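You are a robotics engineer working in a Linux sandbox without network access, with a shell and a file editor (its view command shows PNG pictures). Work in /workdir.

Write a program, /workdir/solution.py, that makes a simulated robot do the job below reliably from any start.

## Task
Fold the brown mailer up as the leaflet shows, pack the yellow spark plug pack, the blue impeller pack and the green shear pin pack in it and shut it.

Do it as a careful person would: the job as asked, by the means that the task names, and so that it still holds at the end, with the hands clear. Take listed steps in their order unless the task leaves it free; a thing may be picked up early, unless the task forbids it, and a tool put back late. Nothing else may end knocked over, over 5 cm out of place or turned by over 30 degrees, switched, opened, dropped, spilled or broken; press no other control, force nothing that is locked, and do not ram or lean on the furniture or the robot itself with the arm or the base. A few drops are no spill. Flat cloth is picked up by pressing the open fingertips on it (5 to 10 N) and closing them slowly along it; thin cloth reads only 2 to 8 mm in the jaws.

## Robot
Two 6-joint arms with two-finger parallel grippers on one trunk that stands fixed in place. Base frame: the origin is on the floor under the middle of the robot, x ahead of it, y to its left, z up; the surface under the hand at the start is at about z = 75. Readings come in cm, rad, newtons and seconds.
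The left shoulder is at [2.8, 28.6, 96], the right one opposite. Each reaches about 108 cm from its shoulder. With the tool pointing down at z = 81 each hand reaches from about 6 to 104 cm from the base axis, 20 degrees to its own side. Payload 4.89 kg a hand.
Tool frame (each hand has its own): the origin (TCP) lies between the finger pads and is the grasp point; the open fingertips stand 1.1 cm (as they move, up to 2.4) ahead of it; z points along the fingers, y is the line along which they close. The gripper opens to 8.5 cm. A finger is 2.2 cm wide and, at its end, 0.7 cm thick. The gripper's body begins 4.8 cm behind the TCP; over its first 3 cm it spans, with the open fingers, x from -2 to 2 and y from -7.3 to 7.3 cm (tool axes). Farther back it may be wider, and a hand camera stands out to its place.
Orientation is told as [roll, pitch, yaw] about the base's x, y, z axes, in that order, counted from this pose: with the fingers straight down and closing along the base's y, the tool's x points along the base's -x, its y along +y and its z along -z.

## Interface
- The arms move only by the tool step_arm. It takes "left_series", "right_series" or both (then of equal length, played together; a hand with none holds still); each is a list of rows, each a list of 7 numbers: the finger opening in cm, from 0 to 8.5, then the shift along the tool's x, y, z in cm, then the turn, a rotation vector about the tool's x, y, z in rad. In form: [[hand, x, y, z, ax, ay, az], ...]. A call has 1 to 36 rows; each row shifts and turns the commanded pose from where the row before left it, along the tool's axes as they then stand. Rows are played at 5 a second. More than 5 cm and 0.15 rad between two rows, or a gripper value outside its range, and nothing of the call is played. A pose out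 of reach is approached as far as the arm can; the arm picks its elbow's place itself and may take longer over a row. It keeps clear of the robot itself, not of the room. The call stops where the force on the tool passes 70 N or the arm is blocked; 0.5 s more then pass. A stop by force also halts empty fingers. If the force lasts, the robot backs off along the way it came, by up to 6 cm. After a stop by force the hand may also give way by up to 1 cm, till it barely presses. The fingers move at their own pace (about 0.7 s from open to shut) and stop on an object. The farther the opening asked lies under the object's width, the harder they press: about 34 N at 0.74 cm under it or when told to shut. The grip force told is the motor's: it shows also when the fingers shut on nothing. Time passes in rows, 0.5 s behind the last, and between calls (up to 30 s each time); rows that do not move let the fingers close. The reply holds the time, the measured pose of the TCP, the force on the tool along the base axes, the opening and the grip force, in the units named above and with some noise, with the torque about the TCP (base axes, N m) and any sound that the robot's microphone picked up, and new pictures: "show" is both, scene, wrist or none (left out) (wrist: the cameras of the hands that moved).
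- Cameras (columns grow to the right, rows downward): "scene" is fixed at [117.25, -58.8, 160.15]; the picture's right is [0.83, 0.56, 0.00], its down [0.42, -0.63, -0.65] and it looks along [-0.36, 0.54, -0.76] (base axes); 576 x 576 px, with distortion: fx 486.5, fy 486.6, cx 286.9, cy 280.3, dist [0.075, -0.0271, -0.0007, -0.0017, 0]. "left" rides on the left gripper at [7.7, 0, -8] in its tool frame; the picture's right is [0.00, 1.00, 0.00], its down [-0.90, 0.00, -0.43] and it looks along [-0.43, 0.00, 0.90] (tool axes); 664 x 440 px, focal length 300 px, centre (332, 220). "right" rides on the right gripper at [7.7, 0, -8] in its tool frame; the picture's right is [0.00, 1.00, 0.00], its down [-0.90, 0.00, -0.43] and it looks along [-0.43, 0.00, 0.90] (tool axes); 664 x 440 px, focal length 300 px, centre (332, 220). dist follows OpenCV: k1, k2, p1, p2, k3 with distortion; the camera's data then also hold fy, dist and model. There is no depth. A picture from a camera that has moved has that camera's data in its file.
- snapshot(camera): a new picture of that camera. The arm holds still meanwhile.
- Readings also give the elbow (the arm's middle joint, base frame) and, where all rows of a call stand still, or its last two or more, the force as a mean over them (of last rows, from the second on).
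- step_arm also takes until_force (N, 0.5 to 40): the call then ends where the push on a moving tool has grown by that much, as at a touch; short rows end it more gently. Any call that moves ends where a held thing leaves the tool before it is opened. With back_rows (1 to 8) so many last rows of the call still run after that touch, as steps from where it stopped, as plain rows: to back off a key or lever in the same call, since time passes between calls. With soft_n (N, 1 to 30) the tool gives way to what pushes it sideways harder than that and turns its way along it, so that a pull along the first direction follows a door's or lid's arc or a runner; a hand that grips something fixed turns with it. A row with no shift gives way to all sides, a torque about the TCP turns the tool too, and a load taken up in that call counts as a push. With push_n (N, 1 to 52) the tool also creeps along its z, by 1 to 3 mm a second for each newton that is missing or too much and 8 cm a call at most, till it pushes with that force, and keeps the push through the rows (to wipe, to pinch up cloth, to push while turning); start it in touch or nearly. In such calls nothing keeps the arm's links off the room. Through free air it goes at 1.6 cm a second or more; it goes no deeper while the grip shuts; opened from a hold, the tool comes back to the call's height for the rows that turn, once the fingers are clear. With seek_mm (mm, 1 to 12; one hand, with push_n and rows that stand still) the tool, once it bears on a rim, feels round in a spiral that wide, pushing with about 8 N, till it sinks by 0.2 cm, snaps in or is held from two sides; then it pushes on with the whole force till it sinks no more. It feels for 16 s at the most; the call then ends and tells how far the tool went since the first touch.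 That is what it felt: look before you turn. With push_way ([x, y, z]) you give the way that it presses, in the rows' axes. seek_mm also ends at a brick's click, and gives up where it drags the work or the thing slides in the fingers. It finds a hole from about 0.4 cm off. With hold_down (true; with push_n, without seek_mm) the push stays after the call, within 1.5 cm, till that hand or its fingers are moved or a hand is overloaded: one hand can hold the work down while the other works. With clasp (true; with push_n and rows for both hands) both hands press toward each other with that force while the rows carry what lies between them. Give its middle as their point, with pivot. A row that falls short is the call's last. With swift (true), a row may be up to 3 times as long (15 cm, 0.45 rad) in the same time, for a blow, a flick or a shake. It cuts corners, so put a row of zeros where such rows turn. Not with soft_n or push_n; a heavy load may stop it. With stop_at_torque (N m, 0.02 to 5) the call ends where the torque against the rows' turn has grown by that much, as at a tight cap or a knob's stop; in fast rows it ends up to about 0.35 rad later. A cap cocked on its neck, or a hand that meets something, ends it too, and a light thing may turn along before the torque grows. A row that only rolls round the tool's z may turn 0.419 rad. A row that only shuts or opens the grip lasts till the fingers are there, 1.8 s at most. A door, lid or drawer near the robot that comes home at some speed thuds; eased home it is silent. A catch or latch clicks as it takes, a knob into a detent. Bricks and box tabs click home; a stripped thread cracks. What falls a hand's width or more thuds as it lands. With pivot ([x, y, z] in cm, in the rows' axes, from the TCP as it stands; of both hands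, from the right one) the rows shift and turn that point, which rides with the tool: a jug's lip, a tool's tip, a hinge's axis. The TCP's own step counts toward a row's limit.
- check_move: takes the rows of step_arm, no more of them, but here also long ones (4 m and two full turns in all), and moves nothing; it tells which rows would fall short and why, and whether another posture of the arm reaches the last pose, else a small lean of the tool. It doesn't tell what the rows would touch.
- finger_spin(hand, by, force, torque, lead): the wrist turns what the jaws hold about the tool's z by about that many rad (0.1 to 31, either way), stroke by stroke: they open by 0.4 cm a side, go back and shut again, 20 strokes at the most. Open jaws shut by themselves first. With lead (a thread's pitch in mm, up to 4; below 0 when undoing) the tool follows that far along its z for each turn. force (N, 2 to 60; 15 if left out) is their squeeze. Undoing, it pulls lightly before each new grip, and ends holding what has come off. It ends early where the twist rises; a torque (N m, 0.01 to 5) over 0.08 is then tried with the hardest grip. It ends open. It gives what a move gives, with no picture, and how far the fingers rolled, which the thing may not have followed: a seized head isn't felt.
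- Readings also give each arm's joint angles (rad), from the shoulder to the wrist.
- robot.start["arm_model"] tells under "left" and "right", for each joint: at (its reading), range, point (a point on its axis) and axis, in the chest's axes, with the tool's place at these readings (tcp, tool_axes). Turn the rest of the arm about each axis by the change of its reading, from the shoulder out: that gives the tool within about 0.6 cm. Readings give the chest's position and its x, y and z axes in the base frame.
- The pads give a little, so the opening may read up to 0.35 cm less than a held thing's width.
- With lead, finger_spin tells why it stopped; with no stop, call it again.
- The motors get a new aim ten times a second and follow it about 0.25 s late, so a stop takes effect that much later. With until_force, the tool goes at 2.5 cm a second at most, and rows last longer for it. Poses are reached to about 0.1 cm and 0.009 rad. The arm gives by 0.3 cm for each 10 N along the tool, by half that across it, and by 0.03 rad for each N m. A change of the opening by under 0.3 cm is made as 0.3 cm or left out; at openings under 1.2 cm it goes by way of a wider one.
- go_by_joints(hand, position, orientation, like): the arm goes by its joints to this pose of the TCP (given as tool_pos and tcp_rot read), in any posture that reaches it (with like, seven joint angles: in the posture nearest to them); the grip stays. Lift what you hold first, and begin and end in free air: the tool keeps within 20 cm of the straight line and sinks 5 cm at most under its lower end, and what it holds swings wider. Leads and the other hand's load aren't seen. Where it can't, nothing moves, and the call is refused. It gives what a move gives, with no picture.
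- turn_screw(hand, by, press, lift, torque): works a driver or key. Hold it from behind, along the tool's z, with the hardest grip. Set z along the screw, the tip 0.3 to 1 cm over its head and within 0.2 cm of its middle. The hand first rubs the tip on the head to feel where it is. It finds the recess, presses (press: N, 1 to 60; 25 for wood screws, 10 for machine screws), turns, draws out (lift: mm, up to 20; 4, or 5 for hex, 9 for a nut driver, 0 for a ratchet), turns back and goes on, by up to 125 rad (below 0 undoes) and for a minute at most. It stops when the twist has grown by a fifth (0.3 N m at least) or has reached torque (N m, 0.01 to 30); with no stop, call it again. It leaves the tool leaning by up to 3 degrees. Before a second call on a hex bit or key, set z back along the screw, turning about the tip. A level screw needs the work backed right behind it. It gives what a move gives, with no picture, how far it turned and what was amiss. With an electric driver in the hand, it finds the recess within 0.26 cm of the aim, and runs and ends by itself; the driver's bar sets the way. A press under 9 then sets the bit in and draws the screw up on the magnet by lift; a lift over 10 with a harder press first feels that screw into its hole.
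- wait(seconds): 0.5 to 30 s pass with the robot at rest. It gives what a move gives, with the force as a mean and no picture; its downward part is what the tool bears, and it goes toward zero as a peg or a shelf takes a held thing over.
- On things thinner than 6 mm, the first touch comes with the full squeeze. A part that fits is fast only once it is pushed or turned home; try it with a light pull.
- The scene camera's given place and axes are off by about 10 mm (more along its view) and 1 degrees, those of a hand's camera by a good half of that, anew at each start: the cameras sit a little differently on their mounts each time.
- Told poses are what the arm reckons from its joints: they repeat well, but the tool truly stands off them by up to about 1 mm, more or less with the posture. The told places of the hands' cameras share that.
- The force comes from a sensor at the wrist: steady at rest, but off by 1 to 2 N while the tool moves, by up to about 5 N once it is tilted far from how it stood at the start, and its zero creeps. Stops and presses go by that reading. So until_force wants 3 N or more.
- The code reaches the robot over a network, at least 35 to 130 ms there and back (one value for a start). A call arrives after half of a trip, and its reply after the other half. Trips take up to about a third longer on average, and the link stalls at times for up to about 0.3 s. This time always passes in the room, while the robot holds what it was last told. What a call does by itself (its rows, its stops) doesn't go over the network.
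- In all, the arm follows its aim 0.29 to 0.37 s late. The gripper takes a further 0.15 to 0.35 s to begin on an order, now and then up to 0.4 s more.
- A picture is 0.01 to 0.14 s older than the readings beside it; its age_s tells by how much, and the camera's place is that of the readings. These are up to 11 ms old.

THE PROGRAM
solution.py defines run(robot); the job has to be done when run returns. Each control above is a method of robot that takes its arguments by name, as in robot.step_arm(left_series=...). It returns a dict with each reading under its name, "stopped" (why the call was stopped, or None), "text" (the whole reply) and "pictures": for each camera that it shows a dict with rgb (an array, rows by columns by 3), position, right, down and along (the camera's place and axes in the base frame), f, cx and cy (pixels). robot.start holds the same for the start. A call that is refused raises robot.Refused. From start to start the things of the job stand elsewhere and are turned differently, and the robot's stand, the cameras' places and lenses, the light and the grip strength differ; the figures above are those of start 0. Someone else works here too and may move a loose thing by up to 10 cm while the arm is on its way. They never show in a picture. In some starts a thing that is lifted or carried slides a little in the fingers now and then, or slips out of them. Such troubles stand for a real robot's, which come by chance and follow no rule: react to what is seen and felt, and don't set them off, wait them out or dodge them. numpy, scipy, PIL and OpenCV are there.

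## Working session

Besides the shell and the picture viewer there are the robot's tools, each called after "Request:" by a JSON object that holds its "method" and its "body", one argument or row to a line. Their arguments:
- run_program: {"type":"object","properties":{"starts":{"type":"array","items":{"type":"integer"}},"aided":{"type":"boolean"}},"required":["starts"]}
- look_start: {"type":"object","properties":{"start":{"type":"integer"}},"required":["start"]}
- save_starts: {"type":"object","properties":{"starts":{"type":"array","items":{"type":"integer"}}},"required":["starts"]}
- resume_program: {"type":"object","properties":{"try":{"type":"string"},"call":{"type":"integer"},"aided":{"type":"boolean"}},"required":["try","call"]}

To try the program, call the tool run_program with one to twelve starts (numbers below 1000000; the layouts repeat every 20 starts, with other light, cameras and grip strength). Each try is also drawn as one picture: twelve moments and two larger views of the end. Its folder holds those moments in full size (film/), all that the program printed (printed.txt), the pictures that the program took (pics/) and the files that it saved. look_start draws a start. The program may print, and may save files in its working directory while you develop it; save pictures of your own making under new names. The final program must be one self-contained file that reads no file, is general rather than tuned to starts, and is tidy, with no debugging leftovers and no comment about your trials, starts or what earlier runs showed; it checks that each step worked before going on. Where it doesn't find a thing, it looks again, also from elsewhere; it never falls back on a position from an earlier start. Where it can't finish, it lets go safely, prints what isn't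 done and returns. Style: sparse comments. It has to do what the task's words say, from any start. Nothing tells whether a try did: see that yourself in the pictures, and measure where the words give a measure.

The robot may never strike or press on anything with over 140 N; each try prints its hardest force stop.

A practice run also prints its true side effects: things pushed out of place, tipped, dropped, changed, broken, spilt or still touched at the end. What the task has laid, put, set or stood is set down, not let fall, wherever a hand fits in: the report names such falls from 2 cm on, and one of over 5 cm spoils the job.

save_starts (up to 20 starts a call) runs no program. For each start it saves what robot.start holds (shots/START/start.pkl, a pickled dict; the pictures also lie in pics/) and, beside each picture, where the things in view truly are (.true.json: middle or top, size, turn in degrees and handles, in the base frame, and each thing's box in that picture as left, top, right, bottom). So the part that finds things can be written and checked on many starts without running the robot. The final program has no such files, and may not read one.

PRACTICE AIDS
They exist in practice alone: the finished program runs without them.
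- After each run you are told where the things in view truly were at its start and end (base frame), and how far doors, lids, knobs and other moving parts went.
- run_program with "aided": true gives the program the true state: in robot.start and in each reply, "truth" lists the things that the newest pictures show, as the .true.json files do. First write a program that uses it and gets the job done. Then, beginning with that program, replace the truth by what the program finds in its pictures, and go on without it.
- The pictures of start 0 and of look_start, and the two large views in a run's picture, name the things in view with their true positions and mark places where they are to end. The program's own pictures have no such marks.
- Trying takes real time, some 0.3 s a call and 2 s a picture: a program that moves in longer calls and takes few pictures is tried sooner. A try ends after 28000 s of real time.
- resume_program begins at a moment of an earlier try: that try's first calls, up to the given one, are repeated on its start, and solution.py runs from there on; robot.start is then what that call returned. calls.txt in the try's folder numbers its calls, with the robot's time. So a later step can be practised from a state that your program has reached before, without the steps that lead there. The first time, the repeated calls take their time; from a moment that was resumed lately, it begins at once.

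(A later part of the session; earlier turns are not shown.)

```bash
cd /workdir && ls -la . src dev && cat src/a_head.py src/b_see.py
```

```text
.:
total 80
drwxr-xr-x  9 agent agent  4096 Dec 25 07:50 .
drwxr-xr-x 22 root  root   4096 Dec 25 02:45 ..
drwxr-xr-x  2 agent agent  4096 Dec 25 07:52 dev
drwxr-xr-x  2 agent agent  4096 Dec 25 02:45 pics
drwxr-xr-x 47 agent agent  4096 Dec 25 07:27 runs
drwxr-xr-x 22 agent agent  4096 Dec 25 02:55 shots
-rw-r--r--  1 agent agent 23662 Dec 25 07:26 solution.py
drwxr-xr-x  2 agent agent  4096 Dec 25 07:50 src
drwxr-xr-x  3 agent agent  4096 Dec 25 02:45 start0
-rw-r--r--  1 agent agent   870 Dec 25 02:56 tab.py
-rw-r--r--  1 agent agent   937 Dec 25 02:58 tab2.py
drwxr-xr-x  2 agent agent  4096 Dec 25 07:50 v

dev:
total 168
drwxr-xr-x 2 agent agent  4096 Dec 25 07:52 .
drwxr-xr-x 9 agent agent  4096 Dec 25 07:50 ..
-rw-r--r-- 1 agent agent  1794 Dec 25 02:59 e1.py
-rw-r--r-- 1 agent agent  1590 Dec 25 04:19 e10.py
-rw-r--r-- 1 agent agent   231 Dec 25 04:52 e11.py
-rw-r--r-- 1 agent agent  1226 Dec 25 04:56 e12.py
-rw-r--r-- 1 agent agent   298 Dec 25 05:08 e13.py
-rw-r--r-- 1 agent agent   348 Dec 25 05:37 e14.py
-rw-r--r-- 1 agent agent   231 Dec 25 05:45 e15.py
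-rw-r--r-- 1 agent agent   336 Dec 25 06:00 e16.py
-rw-r--r-- 1 agent agent  1536 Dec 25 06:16 e17.py
-rw-r--r-- 1 agent agent   482 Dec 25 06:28 e18.py
-rw-r--r-- 1 agent agent   393 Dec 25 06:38 e19.py
-rw-r--r-- 1 agent agent  1386 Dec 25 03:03 e2.py
-rw-r--r-- 1 agent agent   459 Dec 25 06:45 e20.py
-rw-r--r-- 1 agent agent  1382 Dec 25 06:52 e21.py
-rw-r--r-- 1 agent agent   955 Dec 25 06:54 e22.py
-rw-r--r-- 1 agent agent   510 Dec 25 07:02 e23.py
-rw-r--r-- 1 agent agent   751 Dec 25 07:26 e24.py
-rw-r--r-- 1 agent agent  1962 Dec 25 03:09 e3.py
-rw-r--r-- 1 agent agent  1840 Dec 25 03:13 e4.py
-rw-r--r-- 1 agent agent  1581 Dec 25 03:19 e5.py
-rw-r--r-- 1 agent agent  2377 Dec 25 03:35 e6.py
-rw-r--r-- 1 agent agent  1399 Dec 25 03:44 e7.py
-rw-r--r-- 1 agent agent  1553 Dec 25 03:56 e8.py
-rw-r--r-- 1 agent agent  1851 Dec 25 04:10 e9.py
-rw-r--r-- 1 agent agent  4365 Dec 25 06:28 lib0.py
-rw-r--r-- 1 agent agent  3311 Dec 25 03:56 lib1.py
-rw-r--r-- 1 agent agent 10527 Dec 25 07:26 lib2.py
-rw-r--r-- 1 agent agent  4708 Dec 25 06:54 lib3.py
-rw-r--r-- 1 agent agent   769 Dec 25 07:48 stats.py
-rw-r--r-- 1 agent agent  1049 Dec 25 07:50 t1.py
-rw-r--r-- 1 agent agent  1150 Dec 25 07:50 t2.py
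-rw-r--r-- 1 agent agent  1122 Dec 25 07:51 t3.py
-rw-r--r-- 1 agent agent   987 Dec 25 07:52 t4.py
-rw-r--r-- 1 agent agent   693 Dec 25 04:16 top.py
-rw-r--r-- 1 agent agent  1992 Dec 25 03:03 vis.py
-rw-r--r-- 1 agent agent  2148 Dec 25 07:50 vt.py

src:
total 24
drwxr-xr-x 2 agent agent  4096 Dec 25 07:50 .
drwxr-xr-x 9 agent agent  4096 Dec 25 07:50 ..
-rw-r--r-- 1 agent agent   819 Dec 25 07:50 a_head.py
-rw-r--r-- 1 agent agent 10314 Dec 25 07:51 b_see.py
"""Folds the mailer, packs the three spares packs in it and shuts it.

Units are cm, degrees and newtons. The mailer's frame has its origin on the table under the middle of the base,
u to the right as seen from the front wall, v toward the lid and z up.
"""
import re

import cv2
import numpy as np
from scipy.spatial.transform import Rotation

U, V, Z = np.eye(3)
TABLE = 75.0
CARD = 0.3
HAND = {1: 'right', -1: 'left'}


class Trouble(Exception):
    pass


def vec(*a):
    return np.array(a, float)


def unit(v):
    return np.asarray(v, float) / np.linalg.norm(v)


def rot(axis, deg):
    return cv2.Rodrigues(unit(axis) * np.radians(deg))[0]


def heading(deg):
    return vec(np.cos(np.radians(deg)), np.sin(np.radians(deg)), 0)


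def wrap(deg, period=360):
    return (deg + period / 2) % period - period / 2


# ---------------------------------------------------------------- the die-cut blank

def die():
    """Panels as (name, parent, point on the crease, direction away from the crease, convex outline)."""
    def mirrored(half):
        return half + [(-u, v) for u, v in half[::-1]]

    panels = [('base', None, None, None, mirrored([(10.33, -6.15), (10.33, 6.15)])),
              ('front wall', 'base', (0, -6.15), -V, mirrored([(10.0, -6.15), (10.0, -12.42)])),
              ('back wall', 'base', (0, 6.15), V, mirrored([(10.0, 6.15), (10.0, 12.44)])),
              ('lid', 'back wall', (0, 12.44), V, mirrored([(9.2, 12.44), (9.2, 24.42)])),
              ('tuck flap', 'lid', (0, 24.42), V,
               mirrored([(8.7, 24.42), (8.7, 27.9), (8.45, 28.95), (7.75, 29.72), (6.7, 30.02)]))]
    ear = [(10.0, 6.35), (15.55, 6.35), (15.55, 10.6), (13.1, 11.97), (10.0, 12.2)]
    wing = [(9.2, 12.62), (11.7, 13.8), (13.7, 16.3), (14.5, 17.9), (14.5, 21.85), (9.2, 23.65)]
    for k, side in HAND.items():
        for name, parent, crease, outline in [
                ('front ear', 'front wall', 10.0, [(u, -v) for u, v in ear]),
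                ('back ear', 'back wall', 10.0, ear),
                ('lid wing', 'lid', 9.2, wing),
                ('outer wall', 'base', 10.33, [(10.33, -6.25), (16.63, -6.25), (16.63, 6.25), (10.33, 6.25)]),
                ('wall top', side + ' outer wall', 16.63, [(16.63, -5.8), (17.3, -5.8), (17.3, 5.8), (16.63, 5.8)]),
                ('inner wall', side + ' wall top', 17.3, [(17.3, -5.78), (23.3, -5.5), (23.3, 5.5), (17.3, 5.78)])]:
            panels.append((f'{side} {name}', parent, (k * crease, 0), k * U, [(k * u, v) for u, v in outline]))
    return panels


class Shape:
    """Convex parts; each has corners, and samples along its edges with the edges' directions."""

    def __init__(self, prisms, spacing=0.6):
        self.corners, self.samples, self.tangents = [], [], []
        for outline, low, high in prisms:
            faces = [np.array([(u, v, z) for u, v in outline], float) for z in (low, high)]
            edges = [(a, b) for face in faces for a, b in zip(face, np.roll(face, 1, 0))]
            if high - low > 1:
                edges += list(zip(*faces))
            points, ways = [], []
            for a, b in edges:
                n = max(1, int(np.linalg.norm(b - a) / spacing))
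                points += [a + (b - a) * (i + 0.5) / n for i in range(n)]
                ways += [unit(b - a)] * n
            self.corners.append(np.vstack(faces))
            self.samples.append(np.array(points))
            self.tangents.append(np.array(ways))

    def posed(self, what, state, offset=0.0):
        return [(p + offset * t if offset else p) @ R.T + o
                for p, t, (R, o) in zip(what, self.tangents, self.frames(state))]


class Mailer(Shape):
    PANELS = die()
    HINGES = [p[0] for p in PANELS[1:]]

    def __init__(self):
        super().__init__([(p[4], -CARD / 2, CARD / 2) for p in self.PANELS])

    def frames(self, state):
        frames = {}
        for name, parent, crease, out, _ in self.PANELS:
            if parent is None:
                frames[name] = (rot(Z, state['yaw']) @ rot(-V, state['roll']),
                                vec(state['x'], state['y'], TABLE + CARD / 2 + state['z']))
            else:
                R, o = frames[parent]
                turn, point = rot(np.cross(out, Z), state[name]), vec(*crease, 0)
                frames[name] = R @ turn, o + R @ (point - turn @ point)
        return list(frames.values())

    @staticmethod
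    def contrast(view):
        return view.warmth, view.card, view.table


# ---------------------------------------------------------------- pictures

HALO = 0.6  # pixels by which blur widens a bright outline


class View:
    """A picture, its colours balanced on the table top and sorted into card and table."""

    def __init__(self, camera, picture):
        self.camera, self.lens = camera, picture
        self.axes = np.array([picture['right'], picture['down'], picture['along']], float)
        self.position = np.array(picture['position'], float)
        rgb = cv2.GaussianBlur(picture['rgb'].astype(np.float32), (0, 0), 0.7) + 3
        self.size = rgb.shape[:2]
        red, blue = np.log(rgb[..., 0] / rgb[..., 1]), np.log(rgb[..., 2] / rgb[..., 1])
        top = (abs(red + 0.25) < 0.16) & (abs(blue - 0.05) < 0.14) & (rgb[..., 1] > 70)
        if top.mean() > 0.02:
            rgb *= np.exp([-0.22 - np.median(red[top]), 0, 0.06 - np.median(blue[top])]).astype(np.float32)
        self.red, self.blue = np.log(rgb[..., 0] / rgb[..., 1]), np.log(rgb[..., 2] / rgb[..., 1])
        self.light = rgb[..., 1]
        self.warmth = (self.red - self.blue - 0.12).astype(np.float32)
        self.table = (abs(self.red + 0.24) < 0.17) & (abs(self.blue - 0.07) < 0.15) & (self.light > 25)
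        self.card = ((self.red > 0.1) & (self.red < 0.55) & (self.blue < -0.15) & (self.blue > -0.85)
                     & (rgb[..., 0] - rgb[..., 2] > 18))

    def mount(self, state):
        return np.array([state.get((self.camera, i), 0.0) for i in range(6)])

    def project(self, points, state):
        mount, lens = self.mount(state), self.lens
        p = (points - self.position) @ self.axes.T
        p = p + np.cross(np.radians(mount[3:]), p) + mount[:3]
        depth = np.maximum(p[..., 2], 1.0)
        x, y = p[..., 0] / depth, p[..., 1] / depth
        if lens.get('dist') is not None:
            k1, k2, p1, p2, k3 = lens['dist']
            r2 = np.minimum(x * x + y * y, 1.0)
            radial = 1 + r2 * (k1 + r2 * (k2 + r2 * k3))
            x, y = (x * radial + 2 * p1 * x * y + p2 * (r2 + 2 * x * x),
                    y * radial + p1 * (r2 + 2 * y * y) + 2 * p2 * x * y)
        return np.stack([lens['cx'] + lens['f'] * x, lens['cy'] + lens.get('fy', lens['f']) * y], -1) - 0.5

    def silhouette(self, shape, state, scale=1):
        mask = np.zeros((int(self.size[0] * scale), int(self.size[1] * scale)), np.uint8)
        for corners in shape.posed(shape.corners, state):
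            pixels = np.clip((self.project(corners, state) + 0.5) * scale - 0.5, -4000, 4000)
            cv2.fillConvexPoly(mask, cv2.convexHull(np.round(pixels * 16).astype(np.int32)), 1, shift=4)
        return mask


def sample(image, pixels, smooth=False):
    if image.dtype == bool:
        image = image.view(np.uint8)
    pixels = pixels.astype(np.float32).reshape(len(pixels), -1, 2)
    return cv2.remap(image, pixels, None, cv2.INTER_LINEAR if smooth else cv2.INTER_NEAREST)


def outline_offsets(view, shape, state, reach):
    """The samples on the shape's silhouette, their outward normals, and how far out the seen outline lies."""
    points = np.vstack(shape.posed(shape.samples, state))
    pixels = view.project(points, state)
    along = view.project(np.vstack(shape.posed(shape.samples, state, 0.1)), state) - pixels
    normals = along[:, ::-1] * (1, -1) / (np.linalg.norm(along, axis=1, keepdims=True) + 1e-9)
    mask = view.silhouette(shape, state, 3)
    probes = pixels[:, None] + normals[:, None] * vec(-4, -2, -0.7, 0.7, 2, 4)[:, None]
    covered = sample(mask, (probes + 0.5) * 3 - 0.5) > 0
    flip = covered[:, 3]
    normals[flip], covered[flip] = -normals[flip], covered[flip, ::-1]
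    framed = np.all((pixels > 4) & (pixels < np.array(view.size[::-1]) - 5), 1)
    index = np.flatnonzero(framed & covered[:, 1] & covered[:, 2] & ~covered[:, 3:].any(1)
                           & ((points - view.position) @ view.axes[2] > 5))
    if not len(index):
        return index, normals[index], np.zeros(0), np.zeros(0, bool)
    steps = np.arange(-reach - 3, reach + 5.0)
    probes = pixels[index, None] + normals[index, None] * steps[:, None]
    tone, inner, outer = shape.contrast(view)
    tone, inner, outer = sample(tone, probes, True), sample(inner, probes) > 0, sample(outer, probes) > 0
    a, b = tone[:, 3:-4], tone[:, 4:-3]
    crossing = (a > 0) & (b <= 0) & (inner[:, 1:-6] | inner[:, :-7]) & (outer[:, 6:-1] | outer[:, 7:])
    offsets = np.where(crossing, steps[3:-4] + a / np.maximum(a - b, 1e-6) - HALO, np.inf)
    offsets = offsets[np.arange(len(index)), abs(offsets).argmin(1)]
    # where the outside is seen just inside the outline, or the outline is found, the sample tells something
    telling = np.isfinite(offsets) | outer[:, reach]
    return index, normals[index], offsets, telling


def fit(views, shape, state, spread, reaches=(24, 16, 10, 6, 4, 3, 3)):
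    """Moves the entries of state that spread names till the shape's outline lies on the pictures.

    Returns the new state, the uncertainty of each entry, and the count and share of samples that agree.
    """
    names, state = list(spread), dict(state)
    prior, sigma = np.array([state.get(n, 0.0) for n in names]), np.array([spread[n] for n in names], float)
    values = prior.copy()
    for reach in reaches:
        state.update(zip(names, values))
        H, g, agree, told = np.diag(sigma ** -2), (prior - values) / sigma ** 2, 0, 0
        points = np.vstack(shape.posed(shape.samples, state))
        trials = [{**state, n: state[n] + 0.02} for n in names]
        moved = [points if isinstance(n, tuple) else np.vstack(shape.posed(shape.samples, t))
                 for n, t in zip(names, trials)]
        for view in views:
            index, normals, offsets, telling = outline_offsets(view, shape, state, reach)
            agree, told = agree + np.sum(abs(offsets) < 2), told + telling.sum()
            found = np.isfinite(offsets)
            if found.sum() < 3:
                continue
            index, normals, offsets = index[found], normals[found], offsets[found]
            here = view.project(points[index], state)
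            J = np.stack([np.sum((view.project(p[index], t) - here) * normals, 1) / 0.02
                          for p, t in zip(moved, trials)], 1)
            noise = max(1.0, reach / 3)
            weights = 1 / (1 + (offsets / noise) ** 2) / noise ** 2 / max(1.0, len(index) / 50)
            H += J.T @ (J * weights[:, None])
            g += J.T @ (weights * offsets)
        values = values + np.linalg.solve(H, g)
    state.update(zip(names, values))
    return state, dict(zip(names, np.sqrt(np.diag(np.linalg.inv(H))))), agree, agree / max(told, 1)
```

```bash
cd /workdir && cat dev/lib0.py dev/lib1.py
```

```text
import numpy as np, pickle, cv2, re
from scipy.spatial.transform import Rotation as Rot
np.set_printoptions(precision=2, suppress=True, linewidth=200)
DOWN = np.diag([-1.0, 1.0, -1.0])
def unit(v):
    v = np.asarray(v, float); return v / np.linalg.norm(v)
def rot(axis, deg):
    return Rot.from_rotvec(unit(axis) * np.radians(deg)).as_matrix()
def frame(z, y):
    z = unit(z); y = np.asarray(y, float); y = unit(y - z * (y @ z))
    return np.column_stack([np.cross(y, z), y, z])
def tip_len(gap):
    return np.interp(gap, [0, 2, 4, 6, 8.5], [2.4, 2.35, 2.15, 1.8, 1.1])
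class Rig:
    def __init__(s, robot):
        s.robot = robot; s.r = robot.start; s.cmd = {}; s.truth = {}
        for h in ('left', 'right'):
            p, R = s.pose(h); s.cmd[h] = (p, R, min(8.5, max(0, s.r[h + '_finger_gap'])))
        s.note(s.r)
    def note(s, r):
        s.r = r; s.heard = getattr(s, 'heard', '') + ' '.join(re.findall(r'heard: .*', r['text']))
        s.seen = {t['name'].replace('brown mailer ', ''): t for t in (r.get('truth') or [])} if not isinstance(r.get('truth'), dict) else {t['name'].replace('brown mailer ', ''): t for t in r['truth']['things']}
        s.truth.update(s.seen)
    def pose(s, h):
        return np.array(s.r[h + '_tool_pos']), Rot.from_euler('xyz', s.r[h + '_tcp_rot']).as_matrix() @ DOWN
    def force(s, h):
        return np.array(s.r[h + '_contact_force'])
    def sync(s, h):
        p, R = s.pose(h); s.cmd[h] = (p, R, s.cmd[h][2])
    def line(s, a, b, step=4.0, turn=0.14, n=1):
        rv = Rot.from_matrix(a[1].T @ b[1]).as_rotvec()
        n = int(max(n, np.ceil(np.linalg.norm(b[0] - a[0]) / step), np.ceil(np.linalg.norm(rv) / turn)))
        return [(a[0] + (b[0] - a[0]) * k / n, a[1] @ Rot.from_rotvec(rv * k / n).as_matrix(), b[2]) for k in range(1, n + 1)]
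    def route(s, h, poses, **k):
        out = []; a = s.cmd[h]
        for b in poses:
            if isinstance(b, int): out += [a] * b
            else: out += s.line(a, b, **k); a = b
        return out
    def rows(s, h, path):
        p, R, _ = s.cmd[h]; rows = []
        for q, Q, g in path:
            rows.append([float(g), *map(float, R.T @ (q - p)), *map(float, Rot.from_matrix(R.T @ Q).as_rotvec())]); p, R = q, Q
        return rows
    def play(s, paths, **opt):
        n = max(len(v) for v in paths.values())
        paths = {h: v + [v[-1]] * (n - len(v)) for h, v in paths.items()}
        i = 0
        while i < n:
            o = dict(opt)
            if i + 36 < n: o.pop('show', None)
            r = s.robot.step_arm(**{h + '_series': s.rows(h, v[i:i + 36]) for h, v in paths.items()}, **o)
            s.note(r)
            for h, v in paths.items(): s.cmd[h] = v[i:i + 36][-1]
            if r['stopped']:
                if 'as was asked' not in r['stopped']: print('  stopped:', r['stopped'][:200])
                for h in paths: s.sync(h)
                if 'held thing left' not in r['stopped']: break
                i += int(re.search(r'row (\d+)', r['stopped']).group(1)) - 1
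                paths = {h: s.line(s.cmd[h], v[i]) + v[i + 1:] for h, v in paths.items()}
                return s.play(paths, **opt)
            i += 36
        extra = [l for l in r['text'].split('\n') if not l.startswith(('time', 'left_', 'right_', 'chest', 'stopped', 'left joints', 'right joints'))]
        extra = [l for l in extra if not l.startswith('stops so')]
        if extra: print('  text:', extra)
        return r
    def go(s, h, poses, step=4.0, turn=0.14, **opt):
        return s.play({h: s.route(h, poses, step=step, turn=turn)}, **opt)
    def shift(s, h, d, step=4.0, gap=None, **opt):
        p, R, g = s.cmd[h]
        return s.go(h, [(p + np.asarray(d, float), R, g if gap is None else gap)], step=step, **opt)
    def snap(s, cam):
        r = s.robot.snapshot(camera=cam); t = dict(s.r); t.update(r); s.note(t); return r['pictures'][cam]
    def angles(s):
        return ' '.join(f"{n.replace('left','L').replace('right','R').replace(' ','')}={t['now']:.0f}" for n, t in sorted(s.seen.items()) if 'now' in t and abs(t['now']) > 0.4)
    def say(s, tag, hs=('left', 'right')):
        print(tag, f"t={s.r['time']:.1f}", *[f"{h[0].upper()} p{s.pose(h)[0]} F{s.force(h)} g{s.r[h+'_finger_gap']}" for h in hs], '|', s.angles(), '|', s.seen.get('brown mailer', {}).get('centre'), s.seen.get('brown mailer', {}).get('yaw'))
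U, V, Z = np.eye(3)
def tip_len(gap):
    return np.sqrt(5.75 ** 2 - (gap / 2 - 0.55) ** 2) - 3.3
def vec(*a): return np.array(a, float)
def dirn(az): return vec(np.cos(np.radians(az)), np.sin(np.radians(az)), 0)
def ori(cam, lean=(0, 0)):
    """cam: azimuth of the camera's side; lean: degrees toward u and v."""
    x = dirn(cam); R = np.column_stack([x, np.cross(-Z, x), -Z])
    a = np.hypot(*lean)
    return R if a < 1e-6 else rot(np.cross(Z, vec(*lean, 0)), a) @ R
class Job(Rig):
    def locate(s, cam=None):
        if cam: s.snap(cam)
        ref = {'brown mailer': (0, 0), 'back wall': (0, 6.15), 'front wall': (0, -6.15), 'left outer wall': (-10.33, 0), 'right outer wall': (10.33, 0)}
        A = []; P = []; yaws = []
        for n, q in ref.items():
            t = s.seen.get(n)
            if t is None: continue
            A.append(q); P.append((t.get('pivot') or t['centre'])[:2])
            if 'axis' in t:
                a = np.degrees(np.arctan2(t['axis'][1], t['axis'][0]))
                yaws.append(dirn(a + {'back wall': 0, 'front wall': 180, 'left outer wall': -90, 'right outer wall': 90}[n]))
        if not yaws: print('not located'); return
        y = np.mean(yaws, 0); s.yaw = np.degrees(np.arctan2(y[1], y[0])); s.B = rot(Z, s.yaw)
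        s.c = np.r_[np.mean(np.array(P) - np.array(A) @ s.B[:2, :2].T, 0), 75.0]
    def at(s, point, R, gap=0.0, pad=None):
        """Tool pose with the middle of the tips (or the tip of the pad on side `pad`) at `point`, all in the box frame."""
        p = np.asarray(point, float) - R[:, 2] * tip_len(gap)
        if pad is not None: p = p - R[:, 1] * np.sign(R[:, 1] @ pad) * gap / 2
        return s.c + s.B @ p, s.B @ R, gap
    def tip(s, h):
        p, R = s.pose(h); return s.B.T @ (p + R[:, 2] * tip_len(min(8.5, s.r[h + '_finger_gap'])) - s.c)
    def tell(s, tag, h):
        print(f"{tag} t={s.r['time']:.0f} {h[0]} tip{s.tip(h)} F{s.B.T @ s.force(h)} g{s.r[h + '_finger_gap']} | {s.angles()} | {s.c[:2]} {s.yaw:.1f}")
    def hold(s, h, u, v, R, gap=8.5, force=30, over=12):
        low = 1.1 * abs(R[2, 0])
        s.go(h, [s.at((u, v, over), R, gap), s.at((u, v, 0.7 + low), R, gap)])
        p, Q, _ = s.cmd[h]
        s.play({h: [s.cmd[h]] * 8}, push_n=force, hold_down=True, push_way=list(Q.T @ -Z)); s.sync(h)
    def rise(s, h, z):
        s.sync(h); s.shift(h, Z * max(0.0, z - s.tip(h)[2]))
    def crack(s, h, edge, out, cam, length, top, push, gap=6.0, tilt=5.0):
        R = ori(cam, (out * tilt)[:2]); edge = np.asarray(edge, float)
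        s.go(h, [s.at(edge + out * 0.7 + Z * 8, R, gap, out), s.at(edge + out * 0.7 + Z * 0.5, R, gap, out)])
        s.shift(h, -Z * 1, step=0.1, until_force=4)
        s.shift(h, s.B @ -out * 0.5 + Z * 0.01, step=0.17)
        p, Q, _ = s.cmd[h]
        path = [s.cmd[h]] * 3 + [(p + s.B @ (-out * (1 - np.cos(t)) + Z * np.sin(t)) * length, Q, gap) for t in np.radians(np.linspace(0, top, 11)[1:])]
        s.play({h: path}, push_n=push, push_way=list(Q.T @ s.B @ -out), show='wrist'); s.sync(h)
        s.tell('cracked', h)
    def pause(s, t):
        s.note(s.robot.wait(seconds=t))
def hinge_point(origin, out, r, deg, off=0.0):
    t = np.radians(deg)
    return np.asarray(origin, float) + r * (out * np.cos(t) + Z * np.sin(t)) + off * (out * np.sin(t) - Z * np.cos(t))
```

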